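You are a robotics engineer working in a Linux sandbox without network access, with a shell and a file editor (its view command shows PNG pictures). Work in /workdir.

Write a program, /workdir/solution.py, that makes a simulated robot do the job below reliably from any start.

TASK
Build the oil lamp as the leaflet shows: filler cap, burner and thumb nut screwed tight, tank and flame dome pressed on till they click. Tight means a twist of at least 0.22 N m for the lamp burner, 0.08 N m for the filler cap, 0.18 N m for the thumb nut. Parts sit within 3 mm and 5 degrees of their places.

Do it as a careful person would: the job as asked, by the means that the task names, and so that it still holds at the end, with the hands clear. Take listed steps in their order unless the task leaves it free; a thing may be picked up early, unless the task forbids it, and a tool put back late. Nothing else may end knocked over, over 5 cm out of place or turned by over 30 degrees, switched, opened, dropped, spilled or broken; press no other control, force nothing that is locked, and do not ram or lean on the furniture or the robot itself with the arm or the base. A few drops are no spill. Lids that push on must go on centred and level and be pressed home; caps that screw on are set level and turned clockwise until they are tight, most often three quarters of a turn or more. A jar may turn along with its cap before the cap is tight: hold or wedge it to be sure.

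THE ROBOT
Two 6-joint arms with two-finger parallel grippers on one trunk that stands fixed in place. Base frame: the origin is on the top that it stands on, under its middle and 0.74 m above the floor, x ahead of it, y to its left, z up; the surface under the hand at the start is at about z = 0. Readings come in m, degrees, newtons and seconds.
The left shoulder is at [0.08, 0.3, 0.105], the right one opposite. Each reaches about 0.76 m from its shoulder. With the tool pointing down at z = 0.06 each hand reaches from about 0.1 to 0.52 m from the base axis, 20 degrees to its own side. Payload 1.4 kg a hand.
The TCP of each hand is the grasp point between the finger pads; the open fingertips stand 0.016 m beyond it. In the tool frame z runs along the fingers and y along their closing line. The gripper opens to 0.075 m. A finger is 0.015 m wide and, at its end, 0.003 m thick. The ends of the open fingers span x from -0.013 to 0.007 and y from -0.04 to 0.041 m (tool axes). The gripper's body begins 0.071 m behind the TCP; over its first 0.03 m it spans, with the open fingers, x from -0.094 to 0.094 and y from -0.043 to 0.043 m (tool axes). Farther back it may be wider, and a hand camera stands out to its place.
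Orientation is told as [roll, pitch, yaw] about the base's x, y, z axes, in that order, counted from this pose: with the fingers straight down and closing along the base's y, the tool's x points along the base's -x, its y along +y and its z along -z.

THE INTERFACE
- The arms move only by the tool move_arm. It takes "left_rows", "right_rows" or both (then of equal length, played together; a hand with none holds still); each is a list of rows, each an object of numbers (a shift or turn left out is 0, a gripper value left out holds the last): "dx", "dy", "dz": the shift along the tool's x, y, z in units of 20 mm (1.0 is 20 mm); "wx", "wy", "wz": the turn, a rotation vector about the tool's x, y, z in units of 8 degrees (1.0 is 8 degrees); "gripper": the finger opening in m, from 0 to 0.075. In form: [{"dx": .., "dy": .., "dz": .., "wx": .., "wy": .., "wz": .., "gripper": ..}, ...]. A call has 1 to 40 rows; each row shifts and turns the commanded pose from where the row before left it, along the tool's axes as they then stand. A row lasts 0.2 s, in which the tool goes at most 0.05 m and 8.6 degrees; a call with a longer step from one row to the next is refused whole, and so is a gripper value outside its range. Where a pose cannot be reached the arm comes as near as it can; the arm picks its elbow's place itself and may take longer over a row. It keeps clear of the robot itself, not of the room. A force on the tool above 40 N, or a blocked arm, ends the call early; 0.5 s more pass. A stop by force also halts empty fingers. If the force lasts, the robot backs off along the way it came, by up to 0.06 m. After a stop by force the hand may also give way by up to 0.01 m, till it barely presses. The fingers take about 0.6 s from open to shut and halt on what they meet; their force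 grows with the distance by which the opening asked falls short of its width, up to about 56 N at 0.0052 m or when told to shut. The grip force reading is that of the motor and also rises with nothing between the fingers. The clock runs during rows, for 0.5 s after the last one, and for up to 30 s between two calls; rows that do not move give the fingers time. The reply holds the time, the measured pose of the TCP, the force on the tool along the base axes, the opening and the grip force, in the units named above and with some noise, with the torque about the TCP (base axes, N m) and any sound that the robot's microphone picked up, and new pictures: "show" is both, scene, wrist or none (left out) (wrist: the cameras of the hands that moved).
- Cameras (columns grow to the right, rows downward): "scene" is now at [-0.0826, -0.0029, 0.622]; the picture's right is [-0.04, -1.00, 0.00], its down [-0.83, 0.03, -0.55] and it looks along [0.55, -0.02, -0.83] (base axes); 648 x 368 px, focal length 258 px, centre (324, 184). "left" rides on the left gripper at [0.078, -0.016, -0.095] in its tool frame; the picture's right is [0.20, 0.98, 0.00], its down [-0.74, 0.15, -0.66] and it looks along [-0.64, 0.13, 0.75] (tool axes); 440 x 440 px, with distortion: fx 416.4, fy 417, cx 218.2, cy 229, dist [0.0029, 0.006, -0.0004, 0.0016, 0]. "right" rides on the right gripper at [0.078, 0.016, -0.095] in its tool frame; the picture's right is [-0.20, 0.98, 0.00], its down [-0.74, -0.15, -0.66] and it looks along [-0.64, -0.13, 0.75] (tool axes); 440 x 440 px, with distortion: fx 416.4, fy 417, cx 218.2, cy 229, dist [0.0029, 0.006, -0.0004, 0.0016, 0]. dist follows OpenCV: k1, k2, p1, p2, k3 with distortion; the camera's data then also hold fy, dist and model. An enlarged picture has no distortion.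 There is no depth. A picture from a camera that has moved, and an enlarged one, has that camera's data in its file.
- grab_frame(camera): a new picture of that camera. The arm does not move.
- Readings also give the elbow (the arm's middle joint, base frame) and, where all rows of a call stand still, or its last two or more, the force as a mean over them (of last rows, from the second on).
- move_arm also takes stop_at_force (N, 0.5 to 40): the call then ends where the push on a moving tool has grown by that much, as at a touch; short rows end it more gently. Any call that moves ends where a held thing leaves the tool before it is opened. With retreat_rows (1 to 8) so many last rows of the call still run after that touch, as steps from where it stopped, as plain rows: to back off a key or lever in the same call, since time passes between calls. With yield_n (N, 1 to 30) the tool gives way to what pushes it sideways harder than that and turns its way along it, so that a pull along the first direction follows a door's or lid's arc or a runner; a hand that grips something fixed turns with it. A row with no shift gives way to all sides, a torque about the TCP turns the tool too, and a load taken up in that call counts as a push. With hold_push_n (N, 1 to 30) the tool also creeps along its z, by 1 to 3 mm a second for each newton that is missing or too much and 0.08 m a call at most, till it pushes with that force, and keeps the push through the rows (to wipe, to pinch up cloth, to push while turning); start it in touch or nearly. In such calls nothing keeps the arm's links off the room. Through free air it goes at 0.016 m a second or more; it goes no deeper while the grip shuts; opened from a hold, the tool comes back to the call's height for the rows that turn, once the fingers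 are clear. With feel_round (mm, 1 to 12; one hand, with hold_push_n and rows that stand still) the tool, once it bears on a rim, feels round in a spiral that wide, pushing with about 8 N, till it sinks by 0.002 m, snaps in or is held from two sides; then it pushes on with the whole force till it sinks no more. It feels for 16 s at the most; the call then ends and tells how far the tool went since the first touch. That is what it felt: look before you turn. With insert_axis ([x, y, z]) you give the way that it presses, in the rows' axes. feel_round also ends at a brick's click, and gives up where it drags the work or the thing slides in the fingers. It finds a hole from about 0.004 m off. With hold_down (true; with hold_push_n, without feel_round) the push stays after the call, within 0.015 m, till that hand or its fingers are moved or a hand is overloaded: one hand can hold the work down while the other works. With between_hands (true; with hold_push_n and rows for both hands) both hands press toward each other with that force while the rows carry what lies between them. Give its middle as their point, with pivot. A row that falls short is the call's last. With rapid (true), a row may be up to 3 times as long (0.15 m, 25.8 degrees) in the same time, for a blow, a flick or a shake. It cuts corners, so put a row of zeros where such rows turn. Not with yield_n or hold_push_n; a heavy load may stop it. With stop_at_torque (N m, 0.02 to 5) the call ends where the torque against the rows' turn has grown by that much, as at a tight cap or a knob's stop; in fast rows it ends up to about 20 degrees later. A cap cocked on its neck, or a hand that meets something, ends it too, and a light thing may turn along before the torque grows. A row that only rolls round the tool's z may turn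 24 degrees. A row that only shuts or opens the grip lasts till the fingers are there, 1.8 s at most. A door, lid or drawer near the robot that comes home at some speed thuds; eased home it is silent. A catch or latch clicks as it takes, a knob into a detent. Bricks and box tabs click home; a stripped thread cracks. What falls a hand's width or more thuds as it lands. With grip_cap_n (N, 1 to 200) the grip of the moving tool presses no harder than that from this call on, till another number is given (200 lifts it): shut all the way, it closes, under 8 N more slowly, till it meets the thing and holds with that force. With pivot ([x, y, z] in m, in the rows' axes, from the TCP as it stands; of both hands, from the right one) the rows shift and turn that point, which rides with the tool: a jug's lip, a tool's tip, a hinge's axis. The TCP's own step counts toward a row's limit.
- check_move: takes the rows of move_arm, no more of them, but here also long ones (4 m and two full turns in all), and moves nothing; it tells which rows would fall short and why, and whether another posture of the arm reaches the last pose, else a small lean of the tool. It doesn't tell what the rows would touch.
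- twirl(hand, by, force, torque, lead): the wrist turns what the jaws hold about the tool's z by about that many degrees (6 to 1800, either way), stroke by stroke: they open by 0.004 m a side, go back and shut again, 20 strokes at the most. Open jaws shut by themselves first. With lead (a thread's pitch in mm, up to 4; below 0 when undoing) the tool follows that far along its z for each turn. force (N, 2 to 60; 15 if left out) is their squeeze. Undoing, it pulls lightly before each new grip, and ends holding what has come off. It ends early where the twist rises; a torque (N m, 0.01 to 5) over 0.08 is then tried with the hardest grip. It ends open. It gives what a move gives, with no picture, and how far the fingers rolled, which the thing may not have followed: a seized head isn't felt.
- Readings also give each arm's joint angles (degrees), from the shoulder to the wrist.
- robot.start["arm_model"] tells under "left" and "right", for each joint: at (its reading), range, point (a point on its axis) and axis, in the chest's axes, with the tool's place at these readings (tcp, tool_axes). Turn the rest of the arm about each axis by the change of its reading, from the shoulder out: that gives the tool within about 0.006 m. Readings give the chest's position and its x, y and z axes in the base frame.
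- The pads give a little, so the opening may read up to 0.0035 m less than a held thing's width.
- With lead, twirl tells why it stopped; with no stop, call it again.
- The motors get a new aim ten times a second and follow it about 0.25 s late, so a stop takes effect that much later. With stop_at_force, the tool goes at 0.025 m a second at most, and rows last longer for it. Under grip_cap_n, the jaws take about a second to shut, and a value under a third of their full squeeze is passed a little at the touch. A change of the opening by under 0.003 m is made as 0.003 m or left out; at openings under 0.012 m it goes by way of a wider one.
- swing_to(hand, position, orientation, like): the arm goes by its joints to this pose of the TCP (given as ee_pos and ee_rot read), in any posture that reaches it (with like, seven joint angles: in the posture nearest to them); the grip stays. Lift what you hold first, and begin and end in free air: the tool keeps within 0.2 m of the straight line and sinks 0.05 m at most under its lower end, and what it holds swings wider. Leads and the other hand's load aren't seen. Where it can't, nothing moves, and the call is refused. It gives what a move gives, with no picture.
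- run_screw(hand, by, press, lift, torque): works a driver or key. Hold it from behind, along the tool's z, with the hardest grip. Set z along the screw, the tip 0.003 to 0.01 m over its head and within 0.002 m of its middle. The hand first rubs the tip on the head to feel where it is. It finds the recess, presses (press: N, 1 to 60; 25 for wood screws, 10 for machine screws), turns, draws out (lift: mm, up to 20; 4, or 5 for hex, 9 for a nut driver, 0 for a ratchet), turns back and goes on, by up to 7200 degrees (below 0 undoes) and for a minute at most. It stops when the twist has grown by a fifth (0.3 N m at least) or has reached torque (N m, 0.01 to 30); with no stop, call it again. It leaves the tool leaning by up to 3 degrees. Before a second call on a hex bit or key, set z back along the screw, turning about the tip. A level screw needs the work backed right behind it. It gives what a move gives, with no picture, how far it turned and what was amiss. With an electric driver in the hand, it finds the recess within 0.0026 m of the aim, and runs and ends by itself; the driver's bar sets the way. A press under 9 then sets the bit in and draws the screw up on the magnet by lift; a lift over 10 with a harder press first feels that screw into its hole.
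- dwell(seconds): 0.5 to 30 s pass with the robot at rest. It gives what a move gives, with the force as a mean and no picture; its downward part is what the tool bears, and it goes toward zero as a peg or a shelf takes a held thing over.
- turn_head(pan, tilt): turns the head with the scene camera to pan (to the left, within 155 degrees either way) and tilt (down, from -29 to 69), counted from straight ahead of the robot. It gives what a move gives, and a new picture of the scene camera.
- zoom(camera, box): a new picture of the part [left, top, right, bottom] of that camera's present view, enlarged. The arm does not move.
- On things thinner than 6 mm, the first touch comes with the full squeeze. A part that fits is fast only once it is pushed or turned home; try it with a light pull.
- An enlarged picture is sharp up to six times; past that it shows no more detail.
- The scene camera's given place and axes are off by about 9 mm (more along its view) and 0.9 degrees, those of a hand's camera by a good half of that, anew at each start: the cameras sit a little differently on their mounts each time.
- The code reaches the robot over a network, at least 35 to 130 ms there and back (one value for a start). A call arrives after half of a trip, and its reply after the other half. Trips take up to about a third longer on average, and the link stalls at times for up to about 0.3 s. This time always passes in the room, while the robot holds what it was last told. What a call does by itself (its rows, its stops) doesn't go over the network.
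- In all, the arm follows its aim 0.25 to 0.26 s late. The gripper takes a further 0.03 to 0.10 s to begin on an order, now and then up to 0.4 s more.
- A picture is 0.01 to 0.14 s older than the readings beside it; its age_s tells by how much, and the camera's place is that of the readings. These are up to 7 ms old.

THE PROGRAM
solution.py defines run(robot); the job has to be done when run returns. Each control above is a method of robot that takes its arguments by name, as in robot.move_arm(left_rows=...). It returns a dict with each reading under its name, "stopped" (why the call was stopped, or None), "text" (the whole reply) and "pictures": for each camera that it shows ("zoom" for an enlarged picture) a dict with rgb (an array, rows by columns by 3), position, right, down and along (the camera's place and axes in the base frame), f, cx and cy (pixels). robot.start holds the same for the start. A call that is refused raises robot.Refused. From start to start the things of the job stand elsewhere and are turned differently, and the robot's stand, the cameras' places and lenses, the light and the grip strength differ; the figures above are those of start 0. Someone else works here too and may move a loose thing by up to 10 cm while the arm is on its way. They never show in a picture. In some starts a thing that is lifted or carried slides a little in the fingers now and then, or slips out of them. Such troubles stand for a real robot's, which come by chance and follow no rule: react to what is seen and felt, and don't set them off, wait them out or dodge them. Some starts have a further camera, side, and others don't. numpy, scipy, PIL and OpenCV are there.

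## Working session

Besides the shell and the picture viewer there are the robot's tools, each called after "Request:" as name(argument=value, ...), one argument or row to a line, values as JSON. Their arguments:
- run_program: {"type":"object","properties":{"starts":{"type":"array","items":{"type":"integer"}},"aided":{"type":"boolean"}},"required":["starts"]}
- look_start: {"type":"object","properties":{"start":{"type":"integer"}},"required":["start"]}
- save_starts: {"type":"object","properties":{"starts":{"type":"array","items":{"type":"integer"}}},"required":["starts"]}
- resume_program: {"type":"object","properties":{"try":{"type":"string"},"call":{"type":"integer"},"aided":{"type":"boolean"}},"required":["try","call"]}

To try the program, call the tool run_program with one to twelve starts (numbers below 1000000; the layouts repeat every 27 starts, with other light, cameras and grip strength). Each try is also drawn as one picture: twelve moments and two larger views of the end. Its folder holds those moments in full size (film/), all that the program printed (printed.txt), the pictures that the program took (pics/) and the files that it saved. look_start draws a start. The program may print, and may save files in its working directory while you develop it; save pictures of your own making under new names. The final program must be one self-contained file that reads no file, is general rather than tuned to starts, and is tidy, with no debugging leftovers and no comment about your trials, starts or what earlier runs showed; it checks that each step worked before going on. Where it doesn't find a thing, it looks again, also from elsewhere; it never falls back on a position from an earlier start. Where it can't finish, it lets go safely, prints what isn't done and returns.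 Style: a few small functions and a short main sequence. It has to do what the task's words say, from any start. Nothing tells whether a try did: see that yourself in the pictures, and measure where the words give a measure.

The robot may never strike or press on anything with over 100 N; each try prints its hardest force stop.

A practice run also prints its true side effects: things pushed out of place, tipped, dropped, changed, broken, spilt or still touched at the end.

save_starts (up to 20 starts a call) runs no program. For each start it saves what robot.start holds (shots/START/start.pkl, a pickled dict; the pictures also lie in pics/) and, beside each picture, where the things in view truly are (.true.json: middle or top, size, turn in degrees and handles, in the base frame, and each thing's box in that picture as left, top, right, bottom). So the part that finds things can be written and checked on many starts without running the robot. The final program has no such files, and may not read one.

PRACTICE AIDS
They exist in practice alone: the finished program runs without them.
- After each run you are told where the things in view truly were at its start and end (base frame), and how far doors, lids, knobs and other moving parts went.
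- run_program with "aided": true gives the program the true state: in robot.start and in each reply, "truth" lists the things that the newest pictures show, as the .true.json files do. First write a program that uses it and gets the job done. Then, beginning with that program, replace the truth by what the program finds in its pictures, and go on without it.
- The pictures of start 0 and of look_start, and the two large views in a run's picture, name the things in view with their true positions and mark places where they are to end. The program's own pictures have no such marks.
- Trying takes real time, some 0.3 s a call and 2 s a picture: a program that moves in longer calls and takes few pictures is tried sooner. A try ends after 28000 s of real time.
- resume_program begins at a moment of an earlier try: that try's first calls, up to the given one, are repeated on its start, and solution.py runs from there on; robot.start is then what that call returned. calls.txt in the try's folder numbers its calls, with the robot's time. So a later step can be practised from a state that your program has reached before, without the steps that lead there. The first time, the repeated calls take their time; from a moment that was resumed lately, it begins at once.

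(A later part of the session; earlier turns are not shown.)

```bash
cd /workdir; ls; wc -l src/* dev/*.py
```

```text
dev
pics
runs
shots
solution.py
src
start0
  269 src/a_geometry.py
  140 src/b_things.py
  328 src/c_vision.py
   23 dev/cal1.py
   52 dev/cal2.py
   35 dev/cal3.py
   13 dev/cal4.py
   27 dev/cal5.py
   12 dev/d1.py
   30 dev/d2.py
   18 dev/d3.py
   36 dev/d4.py
   59 dev/dims.py
   20 dev/k0.py
   78 dev/kin.py
   14 dev/kp1.py
   10 dev/kp2.py
   17 dev/kp3.py
  118 dev/lib0.py
   24 dev/s1.py
   16 dev/self1.py
   14 dev/t1.py
   16 dev/tile.py
 1369 total
```

```bash
cd /workdir; cat src/a_geometry.py src/b_things.py
```

```text
"""Builds the oil lamp as the leaflet shows.

Every thing on the table has a mesh whose edges are fitted to the pictures.  One Kalman filter
holds the places of the things together with the errors of the arms and the cameras, so each
picture improves both.  Lengths are in m (shapes in mm) and angles in degrees.
"""
import itertools

import cv2
import numpy as np
from scipy.spatial import ConvexHull
from scipy.spatial.transform import Rotation

cv2.setNumThreads(1)
MM = 1e-3
UP = np.array([0.0, 0.0, 1.0])


class Trouble(Exception):
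    """A step did not work out."""


# ---------------------------------------------------------------- poses

def turn(axis, degrees):
    """Pose that turns about the x, y or z axis (0, 1, 2)."""
    c, s = np.cos(np.radians(degrees)), np.sin(np.radians(degrees))
    i, j = (axis + 1) % 3, (axis + 2) % 3
    T = np.eye(4)
    T[i, i], T[i, j], T[j, i], T[j, j] = c, -s, s, c
    return T


def shift(x=0.0, y=0.0, z=0.0):
    T = np.eye(4)
    T[:3, 3] = x, y, z
    return T


def inverse(T):
    out = np.eye(4)
    out[:3, :3] = T[:3, :3].T
    out[:3, 3] = -T[:3, :3].T @ T[:3, 3]
    return out


def carry(T, points):
    return np.asarray(points, float) @ T[:3, :3].T + T[:3, 3]


def nudged(T, step):
    """T turned about its own origin by step[:3] (radians) and shifted by step[3:]."""
    out = T.copy()
    out[:3, :3] = cv2.Rodrigues(np.array(step[:3], float))[0] @ T[:3, :3]
    out[:3, 3] += step[3:]
    return out


def between(A, B):
    """The step that nudges A into B."""
    return np.r_[Rotation.from_matrix(B[:3, :3] @ A[:3, :3].T).as_rotvec(), B[:3, 3] - A[:3, 3]]


def straight(A, B, step=0.01, angle=4.0):
    """Poses on the straight way from A (left out) to B."""
    d = between(A, B)
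    n = int(np.ceil(max(length(d[3:]) / step, np.degrees(length(d[:3])) / angle, 1e-6)))
    return [nudged(A, d * (i + 1) / n) for i in range(n)]


def length(v):
    return np.sqrt(np.sum(np.square(v), axis=-1))


def unit(v):
    return v / np.maximum(length(v), 1e-12)[..., None]


def heading(v):
    return np.degrees(np.arctan2(v[1], v[0]))


def lean(T):
    """Angle between a pose's z axis and the vertical."""
    return np.degrees(np.arccos(np.clip(T[2, 2], -1, 1)))


def wrapped(degrees):
    return (degrees + 180) % 360 - 180


# ---------------------------------------------------------------- the arms' geometry

SIDE = {"left": -1, "right": 1}
DOWN = np.diag([-1.0, 1.0, -1.0, 1.0])
LOWEST = np.array([-148.0, -88, 2, -88, 2, -118])
HIGHEST = np.array([173.0, 118, 175, 88, 178, 118])
UPPER_ARM, FOREARM, WRIST, HAND = 0.264, (0.245, 0.06), 0.074, (0.044, 0.0, 0.1663)
LINK_MASSES = np.array([1.24, 0.85, 0.46, 0.35, 0.51])


def base_of(hand):
    return np.array([0.06, -0.3 * SIDE[hand], 0.105])


def chain(hand, q):
    """Pose of the TCP, and a point and the direction of each joint's axis."""
    s = SIDE[hand]
    foot = shift(*base_of(hand)) @ turn(2, s * q[0])
    shoulder = foot @ shift(0.02) @ turn(1, q[1])
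    elbow = shoulder @ shift(z=UPPER_ARM) @ turn(1, q[2] - 90)
    pitch = elbow @ shift(FOREARM[0], 0, FOREARM[1]) @ turn(1, q[3] - 90)
    roll = pitch @ shift(z=-WRIST) @ turn(0, -s * (q[4] - 90)) @ turn(2, -s * q[5]) @ DOWN
    points = np.array([T[:3, 3] for T in (foot, shoulder, elbow, pitch, roll, roll)])
    across = foot[:3, 1]
    axes = np.array([s * UP, across, across, across, -s * pitch[:3, 0], s * roll[:3, 2]])
    return roll @ shift(*HAND), points, axes


def tool_pose(hand, q):
    return chain(hand, q)[0]


def joints_for(hand, T):
    """Joint angles that give this pose of the TCP; NaN where it is out of reach."""
    s = SIDE[hand]
    wrist = T[:3, 3] - T[:3, :3] @ HAND - base_of(hand)
    azimuth = heading(wrist)
    M = turn(2, -azimuth) @ T @ DOWN
    pitch = np.arctan2(M[0, 2], M[2, 2])
    out = np.hypot(*wrist[:2]) - 0.02 + WRIST * np.sin(pitch)
    up = wrist[2] + WRIST * np.cos(pitch)
    fore = np.hypot(*FOREARM)
    cosine = (out ** 2 + up ** 2 - UPPER_ARM ** 2 - fore ** 2) / (2 * UPPER_ARM * fore)
    if abs(cosine) > 1:
        return np.full(6, np.nan)
    bend = np.arccos(cosine)
    shoulder = np.arctan2(out, up) - np.arctan2(fore * np.sin(bend), UPPER_ARM + fore * cosine)
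    elbow = bend + np.arctan2(FOREARM[1], FOREARM[0])
    return np.degrees([s * np.radians(azimuth), shoulder, elbow, pitch + np.pi - shoulder - elbow,
                       np.pi / 2 + s * np.arcsin(np.clip(M[1, 2], -1, 1)), -s * np.arctan2(M[1, 0], M[1, 1])])


def joint_room(q):
    """Degrees to the nearest end stop of a joint."""
    return np.nan_to_num(np.minimum(q - LOWEST, HIGHEST - q).min(), nan=-99.0)


def weight_torques(hand, q):
    """What the arm's own weight lays on each joint, in N m."""
    T, points, axes = chain(hand, q)
    middles = np.vstack([(points[1:4] + points[2:5]) / 2, points[4], points[4] + 0.084 * T[:3, 2]])
    borne = LINK_MASSES * (np.arange(1, 6) >= np.arange(6)[:, None])
    levers = borne @ middles - borne.sum(1)[:, None] * points
    return np.sum(axes * np.cross(levers, -9.81 * UP), axis=1)


def pose_of(position, rpy):
    return shift(*position) @ turn(2, rpy[2]) @ turn(1, rpy[1]) @ turn(0, rpy[0]) @ DOWN


def camera_pose(picture):
    u, _, v = np.linalg.svd(np.array([picture["right"], picture["down"], picture["along"]]).T)
    T = shift(*picture["position"])
    T[:3, :3] = u @ v
    return T


# ---------------------------------------------------------------- meshes

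def skin(grid):
    """Solid from a grid of points that closes on itself both ways."""
    here = np.arange(grid.size // 3).reshape(grid.shape[:2])
    beside, above = np.roll(here, -1, 0), np.roll(here, -1, 1)
    across = np.roll(beside, -1, 1)
    return grid.reshape(-1, 3), np.stack([here, beside, across, here, across, above], axis=-1).reshape(-1, 3)


def lathe(profile, at=(0, 0, 0), sides=36):
    """Solid of revolution from a closed, counter-clockwise loop of (radius, height)."""
    r, z = np.array(profile, float).T
    a = (np.arange(sides)[:, None] + 0.5) * 2 * np.pi / sides
    r = np.maximum(r, 0.01) * (np.sqrt(2) if sides == 4 else 1)
    return skin(np.stack([r * np.cos(a), r * np.sin(a), z + 0 * a], axis=-1) + at)


def loft(sections):
    """Solid through rectangles (z, x from, x to, y from, y to), listed by rising z."""
    rings = np.array([[(x1, y1, z), (x0, y1, z), (x0, y0, z), (x1, y0, z)] for z, x0, x1, y0, y1 in sections], float)
    first, last = (0.999 * ring.mean(0) + 0.001 * ring for ring in rings[[0, -1]])
    return skin(np.array([first, *rings, last]).swapaxes(0, 1))


def hull(points):
    points = np.array(points, float)
    solid = ConvexHull(points)
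    a, b, c = points[solid.simplices.T]
    outward = np.sum(np.cross(b - a, c - a) * solid.equations[:, :3], axis=1) > 0
    return points, np.where(outward[:, None], solid.simplices, solid.simplices[:, ::-1])


def corners(xs, ys, zs):
    return np.array(list(itertools.product(xs, ys, zs)), float)


def box(xs, ys, zs, rounding=0.0):
    if not rounding:
        return hull(corners(xs, ys, zs))
    octant = unit(np.array([v for v in itertools.product(range(4), repeat=3) if sum(v) == 3], float))
    signs = corners((-1, 1), (-1, 1), (-1, 1))
    return hull((corners(xs, ys, zs)[:, None] + rounding * signs[:, None] * (octant - 1)).reshape(-1, 3))


def placed(T, solid):
    return carry(T, solid[0]), solid[1]


class Mesh:
    """Triangles of several solids (given in mm), with the two faces that meet at each edge."""

    def __init__(self, *solids):
        starts = np.cumsum([0] + [len(points) for points, _ in solids])
        self.points = np.vstack([points for points, _ in solids]) * MM
        self.faces = np.vstack([faces + start for (_, faces), start in zip(solids, starts)])
        a, b, c = self.points[self.faces.T]
        normals = np.cross(b - a, c - a)
        self.normals, self.areas, self.middles = unit(normals), length(normals) / 2, (a + b + c) / 3
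        ends = np.sort(np.stack([self.faces, np.roll(self.faces, -1, 1)], axis=-1).reshape(-1, 2))
        order = np.lexsort(ends.T)
        self.edges, self.sides = ends[order[::2]], order.reshape(-1, 2) // 3
        self.sharp = np.sum(np.prod(self.normals[self.sides], axis=1), axis=1) < np.cos(np.radians(40))
        self.centre = (self.points.min(0) + self.points.max(0)) / 2
        self.radius = length(self.points - self.centre).max()

    def facing(self, eye):
        return np.sum(self.normals * (eye - self.middles), axis=1) > 0

    def outline(self, eye, count):
        """Points spread over the edges that may show from eye: edge numbers and fractions."""
        front = self.facing(eye)[self.sides]
        chosen = np.flatnonzero((front[:, 0] != front[:, 1]) | (self.sharp & front.any(1)))
        a, b = self.points[self.edges[chosen].T]
        seen = length(unit(a - eye) - unit(b - eye))
        ends = np.cumsum(seen)
        along = (np.arange(count) + 0.5) * ends[-1] / count
        i = np.searchsorted(ends, along)
        return chosen[i], 1 - (ends[i] - along) / seen[i]

    def surface(self, eye, count):
        """Points spread over the faces that are turned to eye."""
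        seen = np.cumsum(self.areas * np.maximum(np.sum(self.normals * unit(eye - self.middles), axis=1), 0))
        faces = self.faces[np.searchsorted(seen, (np.arange(count) + 0.5) * seen[-1] / count)]
        shares = np.random.default_rng(0).dirichlet((1.5, 1.5, 1.5), count)
        return np.sum(self.points[faces] * shares[..., None], axis=1)

    def hides(self, T, points):
        """Which points lie behind the mesh, with T and the points in a camera's frame."""
        centre = carry(T, self.centre)
        beside = length(np.cross(unit(points), centre)) > self.radius
        hidden = np.zeros(len(points), bool)
        if beside.all():
            return hidden
        a, b, c = carry(T, self.points)[self.faces[self.facing(inverse(T)[:3, 3])].T]
        planes = [np.cross(b, a), np.cross(c, b), np.cross(a, c)]
        rays = points[~beside]
        ray, face = np.nonzero((rays @ planes[0].T >= 0) & (rays @ planes[1].T >= 0) & (rays @ planes[2].T >= 0))
        share = np.sum(a * planes[1], axis=1)[face] / np.sum(rays[ray] * sum(planes)[face], axis=1)
        hidden[np.flatnonzero(~beside)[ray[(1 - share) * length(rays[ray]) > 0.3 * MM]]] = True
        return hidden
from a_geometry import *


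# ---------------------------------------------------------------- the things

TABLE_TINT = np.array([0.1, -0.2, 5.0])
COLOURS = {  # ranges of log red/green, log green/blue and log brightness, relative to the table's
    "black": ((-0.2, -0.02), (0.12, 0.3), (-2.0, -0.5)),
    "green": ((-1.3, -0.5), (0.3, 0.7), (-1.2, 0.2)),
    "red": ((0.6, 1.6), (0.1, 0.4), (-1.2, 0.2)),
    "brass": ((0.05, 0.5), (0.7, 2.0), (-1.5, 0.5)),
    "copper": ((0.3, 1.0), (0.35, 0.9), (-1.3, 0.3)),
    "cork": ((0.1, 0.4), (0.42, 0.75), (-0.7, 0.3)),
    "wood": ((-0.05, 0.12), (0.38, 0.65), (-0.6, 0.3)),
    "white": ((-0.12, 0.02), (0.18, 0.36), (0.0, 0.9)),
    "glass": ((-0.25, -0.06), (0.02, 0.2), (-0.45, 0.2)),
    "mirror": ((-0.5, -0.03), (0.07, 0.6), (-0.8, 1.0)),
}


class Thing:
    """A part, a fixture, a hand or a camera, posed in its parent's frame."""

    def __init__(self, name, mesh=None, colour=None, blocks=()):
        self.name, self.mesh, self.colour, self.blocks = name, mesh, colour, list(blocks)
        self.parent = self.local = self.slot = self.q = self.table = None


def block(xs, ys, zs, T=np.eye(4), rounded=False):
    """A box (mm) that the arms keep clear of."""
    low, high = np.array([xs, ys, zs], float).T * MM
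    return T @ shift(*(low + high) / 2), (high - low) / 2, rounded


def drum(radius, zs, x=0, y=0, T=np.eye(4)):
    """An upright cylinder (mm) that the arms keep clear of."""
    return block((x - radius, x + radius), (y - radius, y + radius), zs, T, True)


def make_stand():
    def clip(T, half, out):
        return placed(T, loft([(z, -half, half, out + lead, out + 3) for z, lead in ((5, 0), (18, 0), (23.5, 2.9))]))

    bay = shift(0, -32)
    clips = [clip(bay @ turn(2, a) @ shift(x), 12, 29.8) for a in (0, 180) for x in (-42, 42)]
    clips += [clip(bay @ turn(2, a), 16.8, 66.1) for a in (90, 270)]
    post = lathe([(0, 5), (7, 5), (7, 151), (4, 151), (4, 197.4), (2.9, 199.2), (0, 199.2)], (-16, 61, 0), 4)
    stud = lathe([(0, 190), (2.95, 190), (2.95, 210), (2, 211), (0, 211)], (-16, 61, 0), 16)
    return Thing("stand", Mesh(box((-81, 81), (-79, 79), (0, 10), 1.5), post, stud, *clips), "black",
                 [block((-81, 81), (-79, 79), (0, 10)), block((-69, 69), (-62, -2), (10, 23.5)),
                  block((-23, -9), (54, 68), (10, 151)), block((-20, -12), (57, 65), (151, 211))])


def make_tank():
    neck = lathe([(7.7, 40), (16.9, 40), (16.9, 64.2), (15.1, 66), (7.7, 66)], (-16, 0, 0))
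    filler = lathe([(5.4, 40), (7.7, 40), (7.7, 59), (6.6, 60), (5.4, 60)], (46, 0, 0), 24)
    return Thing("tank", Mesh(box((-65, 65), (-29, 29), (0, 49.9), 3.5), neck, filler), "green",
                 [block((-65, 65), (-29, 29), (0, 50)), drum(17, (50, 66), -16), drum(8, (50, 60), 46)])


def make_reflector():
    facing = turn(0, 90)
    dish = lathe([(0, 29.3), (25, 31.1), (50, 36.5), (50, 37.6), (25, 32.2), (0, 30.4)], (0, -6.9, 0), 24)
    sleeve = lathe([(4.25, 0), (7.75, 0), (7.75, 48.1), (4.25, 48.1)], sides=4)
    return Thing("reflector", Mesh(sleeve, box((-6, 6), (-29.6, -7), (0.1, 3.4)), placed(facing, dish)), "mirror",
                 [block((-8, 8), (-8, 8), (0, 48)), drum(50, (35, 38), 0, -7, facing), drum(35, (29, 35), 0, -7, facing)])


def make_rack():
    socket = lathe([(5.5, 5), (13, 5), (13, 38.5), (5.5, 38.5)], sides=20)
    peg = lathe([(0, 5), (7, 5), (7, 69), (3.9, 69), (3.9, 98), (0, 98)], (-80, 25, 0), 4)
    rails = [((x - 2, x + 2), (-17, 17), (5, 18)) for x in (50, 90)]
    board = ((-124, 114), (-43, 43), (0, 8))
    return Thing("rack", Mesh(box(*board, 1.5), socket, peg, *(box(*rail) for rail in rails)), "wood",
                 [block(*board), drum(13, (8, 38.5)), block((-87, -73), (18, 32), (8, 98)), *(block(*r) for r in rails)])


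def make_leaflet():
    sheet = hull([(x, y + dy, z) for x in (-210, 210) for y, z in ((-95, 1.5), (55.5, 262)) for dy in (0, 1)])
    leaning = shift(0, -0.096) @ turn(0, -30)
    return Thing("leaflet", Mesh(sheet), "white",
                 [block((-210, 210), (0, 80), (0, 305), leaning), block((-210, 210), (-10, 100), (0, 150))])


def make_round(name, colour, profile, *drums, sides=36):
    return Thing(name, Mesh(lathe(profile, sides=sides)), colour, [drum(r, (z0, z1)) for r, z0, z1 in drums])


def make_things():
    return [
        make_leaflet(), make_stand(), make_tank(), make_rack(), make_reflector(),
        make_round("cap", "red", [(0, 0), (12.4, 0), (12.4, 10.9), (12.2, 10.9), (12.2, 13.1), (12, 13.8),
                                  (11.5, 14.3), (10.8, 14.5), (0, 14.5)], (12.5, 0, 15)),
        make_round("washer", "cork", [(17.75, 0), (25, 0), (25, 3.5), (17.75, 3.5)], (25, 0, 3.5)),
        make_round("burner", "brass", [(0, 0), (22, 0), (22, 18), (16, 18), (16, 24), (13, 24), (13, 33), (12, 34),
                                       (8, 34), (8, 44), (6.75, 44), (5.5, 38), (5.5, 20), (0, 20)],
                   (22, 0, 18), (16, 18, 24), (13, 24, 34), (8, 34, 44)),
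        make_round("wick", "white", [(0, 0), (3, 0), (4.55, 3), (4.55, 101), (3, 104), (0, 104)], (4.5, 0, 104), sides=16),
        make_round("collar", "brass", [(16.6, 0), (29, 0), (29, 19.1), (28.1, 19.6), (26.2, 16), (26.2, 4), (16.6, 4)],
                   (29, 0, 20)),
        make_round("dome", "copper", [(7, 0), (18, 0), (18, 25), (15.2, 34), (9.05, 39.2), (7, 38.15)], (18, 0, 39)),
        make_round("nut", "brass", [(3.3, 0), (7.5, 0), (7.5, 4.2), (12.8, 4.2), (12.8, 14), (3.3, 14)], (13, 0, 14)),
        make_round("chimney", "glass", [(0, 0), (25.4, 0), (25.4, 25.5), (33.2, 43.5), (36, 60.5), (32.6, 78.3),
                                        (22.5, 104.8), (19.9, 119.5), (19.9, 160), (0, 160)],
                   (26, 0, 28), (36, 28, 85), (30, 85, 105), (21, 105, 160)),
    ]


FINGER = [(-62, -70, 5.9, 1.8, 24.9), (-54.3, -66.6, 6.4, 3.3, 24.9), (-12.2, -29.2, 6.4, 0.75, 7.4),
          (6.1, -13.1, 6.2, 0, 4.2), (16, -4.9, 5.5, 0.2, 2.9)]


def finger_mesh(gap):
    half = gap / MM / 2
    return Mesh(loft([(z, x0, x1, half + y0, half + y1) for z, x0, x1, y0, y1 in FINGER]),
                loft([(z, x0, x1, -half - y1, -half - y0) for z, x0, x1, y0, y1 in FINGER]))


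FINGER_BALLS = np.array([(x, y, z, r) for z, y, r, xs in (
    (13, 1.5, 3, (3, -3)), (5, 2, 3.5, (3, -4, -10)), (-3, 2.5, 4, (2, -8, -17)), (-12, 4, 5, (1, -11, -24)),
    (-25, 7, 8, (-1, -17, -33)), (-41, 11, 10, (-4, -25, -46)), (-59, 14, 12, (-6, -32, -58, -84))) for x in xs]) * MM
BODY_BALLS = np.array([(x, y, -92, 23) for x in (-72, -44, -16) for y in (-24, 24)]
                      + [(-44, 0, z, 38) for z in (-125, -160)]) * MM
STALK_BALLS = np.array([(82, 16, -102, 23), (55, 11, -112, 12), (30, 7, -120, 12), (5, 3, -128, 12)]) * MM
LINK_SHARES = np.array([(2, 1, 0.25), (2, 1, 0.5), (2, 1, 0.75), (2, 3, 0), (2, 3, 0.25), (2, 3, 0.5), (2, 3, 0.75),
                        (3, 4, 0), (3, 4, 1)])
LINK_RADII = np.array([45, 45, 45, 60, 55, 50, 50, 55, 45]) * MM


def hand_balls(hand, gap):
    """Balls (x, y, z, radius) that cover the gripper and its camera, in the tool's frame."""
    finger = FINGER_BALLS + (0, gap / 2, 0, 0)
    return np.vstack([finger, finger * (1, -1, 1, 1), BODY_BALLS, STALK_BALLS * (1, SIDE[hand], 1, 1)])


def arm_balls(hand, q, balls):
    """Those balls, and others along the arm's links, in the base frame."""
    T, joints, _ = chain(hand, q)
    a, b = joints[LINK_SHARES[:, :2].T.astype(int)]
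    return np.vstack([np.c_[carry(T, balls[:, :3]), balls[:, 3]], np.c_[a + LINK_SHARES[:, 2:] * (b - a), LINK_RADII]])
```

```bash
cd /workdir; cat src/c_vision.py
```

```text
from b_things import *


# ---------------------------------------------------------------- pictures

class Picture:
    """A picture without distortion from the camera that the Thing `camera` stands for."""

    def __init__(self, camera, data):
        self.camera, self.f, self.centre = camera, float(data["f"]), np.array([data["cx"], data["cy"]], float)
        self.rgb = cv2.GaussianBlur(np.asarray(data["rgb"], np.float32), (0, 0), 0.8)
        self.size = np.array(self.rgb.shape[1::-1])
        grey = self.rgb.mean(2, keepdims=True)
        vivid = 2 * self.rgb - 1.3 * grey
        scale = 0.5 / (cv2.GaussianBlur(grey, (0, 0), 2.5)[..., None] + 40)
        self.slopes = [cv2.Sobel(vivid, -1, *way, ksize=1) * scale for way in ((1, 0), (0, 1))]
        self.faint = 0.012 + 2 * np.median(np.hypot(*map(length, self.slopes)))
        self.maps = {}

    def pixels(self, points):
        return points[..., :2] / np.maximum(points[..., 2:], 1e-3) * self.f + self.centre

    def holds(self, uv, border=2):
        return np.all((uv >= border) & (uv < self.size - border), axis=-1)

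    def read(self, image, uv):
        """The image's values at an array of pixel places."""
        flat = uv.reshape(-1, 2).astype(np.float32)
        rows = np.resize(flat, (len(flat) // 1024 + 1, 1024, 2))
        values = cv2.remap(image, rows, None, cv2.INTER_LINEAR).reshape(-1, *image.shape[2:])
        return values[:len(flat)].reshape(uv.shape[:-1] + image.shape[2:])

    def steps(self, uv, normals, reach):
        """Edges met within reach along each normal: their offsets and strengths (0 to 1)."""
        offsets = np.arange(-reach, reach + 1.0)
        along = normals[:, ::-1] * (1, -1)
        lines = uv[:, None] + offsets[:, None] * normals[:, None]
        gx, gy = (sum(self.read(g, lines + k * along[:, None]) for k in (-2, 0, 2)) / 3 for g in self.slopes)
        nx, ny = normals.T[..., None, None]
        size, askew = length(gx * nx + gy * ny), length(gx * ny - gy * nx)
        before, here, after = size[:, :-2], size[:, 1:-1], size[:, 2:]
        strength = np.maximum(here - 1.5 * askew[:, 1:-1], 0) * ((here > before) & (here >= after))
        fraction = 0.5 * (after - before) / np.maximum(2 * here - before - after, 1e-9)
        return offsets[1:-1] + np.clip(fraction, -0.5, 0.5), strength ** 2 / (strength ** 2 + self.faint ** 2)

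    def grain(self, blur):
        """The direction of the edges near each pixel, as cosine and sine of its double."""
        if blur not in self.maps:
            gx, gy = self.slopes
            xx, yy, xy = (np.sum(a * b, axis=2) for a, b in ((gx, gx), (gy, gy), (gx, gy)))
            pair = np.dstack([xx - yy, 2 * xy]) / (xx + yy + self.faint ** 2)[..., None]
            self.maps[blur] = cv2.GaussianBlur(pair, (0, 0), blur) * np.hypot(1, 0.7 * blur)
        return self.maps[blur]

    def tints(self):
        """Red against green, green against blue and brightness, all relative to the table's."""
        if "tints" not in self.maps:
            r, g, b = np.log(self.rgb + 8).transpose(2, 0, 1)
            tints = np.dstack([r - g, g - b, (r + g + b) / 3])
            table = (tints[..., 0] > 0) & (tints[..., 1] < -0.06) & (self.rgb.mean(2) > 60)
            if table.mean() > 0.1 or self.camera.table is None:
                self.camera.table = np.median(tints[table], axis=0) if table.any() else TABLE_TINT
            self.maps["tints"] = tints - self.camera.table.astype(np.float32)
        return self.maps["tints"]

    def likeness(self, colour):
        """How well each pixel suits a colour (0 to 1)."""
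        if colour not in self.maps:
            low, high = np.array(COLOURS[colour], np.float32).T
            beyond = np.maximum(np.maximum(low - self.tints(), self.tints() - high), 0) / np.float32([0.04, 0.04, 0.15])
            self.maps[colour] = np.exp(-0.5 * np.sum(beyond ** 2, axis=2))
        return self.maps[colour]


# ---------------------------------------------------------------- what is known

JOINT_OFFSETS = np.radians([1.2, 0.7, 0.7, 2.2, 1.0, 2.5])
JOINT_GIVE = np.radians([0, 0.035, 0.05, 0.55, 0.7, 0])
JOINT_SLACK = np.radians([0.06, 0.06, 0.06, 0.1, 0.1, 0.1])


def doubt(tilt=0.0, yaw=0.0, across=0.0, up=0.0):
    """Standard deviations of a pose, from degrees and mm."""
    return np.r_[np.radians([tilt, tilt, yaw]), np.array([across, across, up]) * MM]


def skew(v):
    return np.array([[0, -v[2], v[1]], [v[2], 0, -v[0]], [-v[1], v[0], 0]])


class World:
    """The things, and a Kalman filter over the errors of their poses and of the arms' joints."""

    def __init__(self):
        self.things = {}
        self.x = np.zeros(0)
        self.P = np.zeros((0, 0))

    def add(self, thing, size=6):
        thing.slot = slice(len(self.x), len(self.x) + size)
        self.x, self.P = np.pad(self.x, (0, size)), np.pad(self.P, (0, size))
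        self.things[thing.name] = thing
        return thing

    def add_hand(self, name, q):
        hand = self.add(Thing(name), 18)
        hand.q = q
        self.forget(hand, np.r_[JOINT_OFFSETS, 0.25 * JOINT_GIVE, JOINT_SLACK])
        self.x[hand.slot][6:12] = JOINT_GIVE
        return hand

    def forget(self, thing, sigma):
        self.x[thing.slot], self.P[thing.slot], self.P[:, thing.slot] = 0, 0, 0
        self.loosen(thing, sigma)

    def loosen(self, thing, sigma):
        self.P[thing.slot, thing.slot] += np.diag(np.square(sigma))

    def put(self, thing, T, sigma, parent=None):
        """The thing is at T in its parent's frame, give or take sigma."""
        thing.parent, thing.local = parent, T
        self.forget(thing, sigma)

    def hand_over(self, thing, parent, sigma):
        """The thing stays where it is and moves with another parent from now on."""
        self.put(thing, inverse(self.pose(parent)) @ self.pose(thing), sigma, parent)

    def moved(self, hand, q):
        """New readings of an arm: the farther it went, the more its slack has changed."""
        way = np.abs(q - hand.q)
        keep = np.exp(-np.minimum(way, 1) * 0.15 - way.max() / 40)
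        slack = np.arange(hand.slot.stop - 6, hand.slot.stop)
        self.x[slack] *= keep
        self.P[slack] *= keep[:, None]
        self.P[:, slack] *= keep
        self.P[slack, slack] += (1 - keep ** 2) * JOINT_SLACK ** 2
        hand.q = q

    def joint_errors(self, hand, q):
        offset, give, slack = self.x[hand.slot].reshape(3, 6)
        return np.degrees(offset + give * weight_torques(hand.name, q) + slack)

    def pose(self, thing):
        if thing is None:
            return np.eye(4)
        if thing.q is not None:
            return tool_pose(thing.name, thing.q + self.joint_errors(thing, thing.q))
        return self.pose(thing.parent) @ nudged(thing.local, self.x[thing.slot])

    def seen_from(self, other, thing):
        return inverse(self.pose(other)) @ self.pose(thing)

    def twists(self, thing):
        """How each state turns and shifts the thing, about the base's origin."""
        if thing is None:
            return np.zeros((6, len(self.x)))
        J = self.twists(thing.parent)
        if thing.q is not None:
            _, points, axes = chain(thing.name, thing.q + self.joint_errors(thing, thing.q))
            joints = np.vstack([axes.T, np.cross(points, axes).T])
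            J[:, thing.slot] = np.hstack([joints, joints * weight_torques(thing.name, thing.q), joints])
        else:
            R = self.pose(thing.parent)[:3, :3]
            J[:, thing.slot] = np.block([[R, 0 * R], [skew(self.pose(thing)[:3, 3]) @ R, R]])
        return J

    def relative_twists(self, other, thing):
        """The same relative to another thing, in that one's frame."""
        T = inverse(self.pose(other))
        R = T[:3, :3]
        return np.block([[R, 0 * R], [skew(T[:3, 3]) @ R, R]]) @ (self.twists(thing) - self.twists(other))

    def spread(self, other, thing, point):
        """Covariance of a point of the thing, in the other thing's frame."""
        at = carry(self.seen_from(other, thing), point)
        G = np.hstack([-skew(at), np.eye(3)]) @ self.relative_twists(other, thing)
        return G @ self.P @ G.T

    # ------------------------------------------------------------ fitting

    def in_sight(self, picture, points, but=()):
        """Which points (camera frame) are in the picture with nothing known before them."""
        seen = picture.holds(picture.pixels(points), 4) & (points[:, 2] > 0.02)
        for thing in self.things.values():
            if thing.mesh and thing.local is not None and thing.colour != "glass" and thing not in but:
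                seen[seen] = ~thing.mesh.hides(self.seen_from(picture.camera, thing), points[seen])
            if thing.q is not None and picture.camera.parent is not thing:
                balls = arm_balls(thing.name, thing.q, hand_balls(thing.name, 0)[2 * len(FINGER_BALLS):])
                at = carry(inverse(self.pose(picture.camera)), balls[:, :3])
                before = (at[:, 2] > 0) & (length(at) < length(points)[:, None])
                seen &= ~np.any(before & (length(np.cross(unit(points)[:, None], at)) < balls[:, 3]), axis=1)
        return seen

    def edge_points(self, picture, thing, count=400):
        """Visible points on the thing's edges, in its own frame, with their normals in the picture."""
        T = self.seen_from(picture.camera, thing)
        points, normals = edge_points(picture, thing.mesh, T, count)
        seen = self.in_sight(picture, carry(T, points))
        return points[seen], normals[seen]

    def slide(self, picture, thing):
        """Coarse match: moves the estimate across the picture to where its edges suit best."""
        points, normals = self.edge_points(picture, thing, 200)
        if len(points) < 12:
            return
        at = carry(self.seen_from(picture.camera, thing), points)
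        G = self.relative_twists(picture.camera, thing)
        middle = at.mean(0)
        H = picture.f / middle[2] * np.c_[np.eye(2), -middle[:2] / middle[2]] @ np.c_[-skew(middle), np.eye(3)] @ G
        S = H @ self.P @ H.T + np.eye(2)
        reach = np.minimum(3.5 * np.sqrt(np.diag(S)), 200)
        step = max(1.5, reach.max() / 30)
        shifts = corners(*(np.arange(-(r // step), r // step + 1) * step for r in reach), [0])[:, :2]
        gain = self.P @ H.T @ np.linalg.inv(S)
        twists = shifts @ (G @ gain).T
        uv = picture.pixels(at + np.cross(twists[:, None, :3], at) + twists[:, None, 3:])
        score = match(picture, uv, normals, round(step)) - 0.005 * np.sum(shifts @ np.linalg.inv(S) * shifts, axis=1)
        self.x = self.x + gain @ shifts[np.argmax(score)]

    def refine(self, picture, thing, prior, widths):
        """Pulls the thing's edges onto the picture's, with ever less tolerance; gives their support."""
        points, normals = self.edge_points(picture, thing)
        if len(points) < 25:
            return None
        at = carry(self.seen_from(picture.camera, thing), points)
        start = picture.pixels(at)
        noise = np.hypot(0.7, 0.2 * MM * picture.f / at[:, 2].mean())
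        offsets, strengths = picture.steps(start, normals, int(3 * noise * widths[0]) + 2)
        for width in widths:
            at = carry(self.seen_from(picture.camera, thing), points)
            gaps = offsets - np.sum((picture.pixels(at) - start) * normals, axis=1)[:, None]
            near = strengths * np.exp(-0.5 * (gaps / (noise * width)) ** 2)
            gap, support = np.take_along_axis(gaps, near.argmax(1)[:, None], 1)[:, 0], near.max(1)
            pull = picture.f / at[:, 2:] * np.c_[normals, -np.sum(normals * at[:, :2], axis=1) / at[:, 2]]
            A = np.c_[np.cross(at, pull), pull]
            weights = support / (support + 0.2) * min(1, 40 / len(points)) / (noise ** 2 * max(width, 1))
            G = self.relative_twists(picture.camera, thing)
            information = A.T @ (weights[:, None] * A)
            gain = self.P @ G.T @ np.linalg.inv(np.eye(6) + information @ G @ self.P @ G.T)
            self.x = prior + gain @ A.T @ (weights * (gap + A @ G @ (self.x - prior)))
        return support.mean(), self.P - gain @ information @ G @ self.P

    def fit(self, picture, thing, least=0.45, wide=6.0):
        """Fits the thing to the picture and keeps the result if it is good; gives its quality."""
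        prior = self.x
        self.slide(picture, thing)
        for widths in ([wide, wide, 0.7 * wide, 0.5 * wide], [0.5 * wide, 2, 2, 1.5], [1.5, 1, 1, 1]):
            result = self.refine(picture, thing, prior, widths)
            if result is None:
                self.x = prior
                return 0.0
        quality, P = result
        change = self.x - prior
        surprise = change @ np.linalg.pinv(self.P, 1e-10, hermitian=True) @ change
        if quality < least or surprise > 40:
            self.x = prior
            return 0.0
        self.P = (P + P.T) / 2
        return quality

    # ------------------------------------------------------------ searching

    def colour_share(self, picture, thing):
        """How much of the thing's visible surface has the colour that it should have."""
        T = self.seen_from(picture.camera, thing)
        points = carry(T, thing.mesh.surface(inverse(T)[:3, 3], 150))
        points = points[self.in_sight(picture, points)]
        return picture.read(picture.likeness(thing.colour), picture.pixels(points)).mean() if len(points) else 0.0

    def guesses(self, picture, thing, rests, spots, step):
        """Scores and poses, best first, of the thing lying in one of the rests at one of the spots."""
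        view = inverse(self.pose(picture.camera))
        mesh, likeness = thing.mesh, picture.likeness(thing.colour)
        middles = carry(view, spots + carry(rests[0], mesh.centre))
        if not len(spots) or middles[:, 2].max() < 0.03:
            return []
        scale = picture.f / np.median(middles[middles[:, 2] > 0.03, 2])
        nearby = cv2.blur(likeness, (int(1.2 * mesh.radius * scale) + 1,) * 2)
        spots = spots[(picture.read(nearby, picture.pixels(middles)) > 0.06) & (middles[:, 2] > 0.03)]
        cell = np.unique(spots // (0.16 * picture.f / scale), axis=0, return_inverse=True)[1].ravel()
        found = []
        for group, rest in itertools.product([spots[cell == c] for c in np.unique(cell)], rests):
            T = view @ shift(*group.mean(0)) @ rest
            eye, moves = inverse(T)[:3, 3], (group - group.mean(0))[:, None] @ view[:3, :3].T
            inside = carry(T, mesh.surface(eye, 40))
            colour = picture.read(likeness, picture.pixels(inside[~mesh.hides(T, inside)] + moves)).mean(1)
            good = np.flatnonzero(colour > max(0.12, 0.5 * colour.max()))
            if len(good):
                points, normals = edge_points(picture, mesh, T, 120)
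                seen = ~mesh.hides(T, carry(T, points))
                uv = picture.pixels(carry(T, points[seen]) + moves[good])
                score = match(picture, uv, normals[seen], int(np.ceil(0.7 * step * scale))) + 0.3 * colour[good]
                found.append((score.max(), shift(*group[good[score.argmax()]]) @ rest))
        return sorted(found, key=lambda guess: -guess[0])

    def search(self, picture, thing, rests, spots, step, sigma, tries=6):
        """Tries the best guesses in turn; gives the merit and the fitted pose of each."""
        saved = self.x.copy(), self.P.copy(), thing.parent, thing.local
        tried, results = [], []
        for _, T in self.guesses(picture, thing, rests, spots, step):
            if len(tried) < tries and all(apart(thing.mesh, T, other) > 0.3 * thing.mesh.radius for other in tried):
                tried.append(T)
                self.put(thing, T, sigma)
                quality = self.fit(picture, thing, 0.2)
                if quality:
                    results.append((quality * (0.4 + 0.6 * self.colour_share(picture, thing)), self.pose(thing)))
                self.x, self.P, thing.parent, thing.local = saved[0].copy(), saved[1].copy(), *saved[2:]
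        return sorted(results, key=lambda result: -result[0])


def apart(mesh, A, B):
    """How far the mesh's points lie apart in two poses, on average."""
    return length(carry(A, mesh.points[::7]) - carry(B, mesh.points[::7])).mean()


def edge_points(picture, mesh, T, count):
    """Points on the edges of a mesh posed at T before the camera, and their normals in the picture."""
    edges, fractions = mesh.outline(inverse(T)[:3, 3], count)
    a, b = mesh.points[mesh.edges[edges].T]
    along = unit(picture.pixels(carry(T, b)) - picture.pixels(carry(T, a)))
    return a + fractions[:, None] * (b - a), along[:, ::-1] * (1, -1)


def match(picture, uv, normals, blur):
    """How well edges with these normals suit the picture, for each set of pixel places."""
    nx, ny = normals.T
    return np.mean(np.minimum(np.sum(picture.read(picture.grain(blur), uv) * np.c_[nx * nx - ny * ny, 2 * nx * ny],
                                     axis=-1), 0.8), axis=-1)
```

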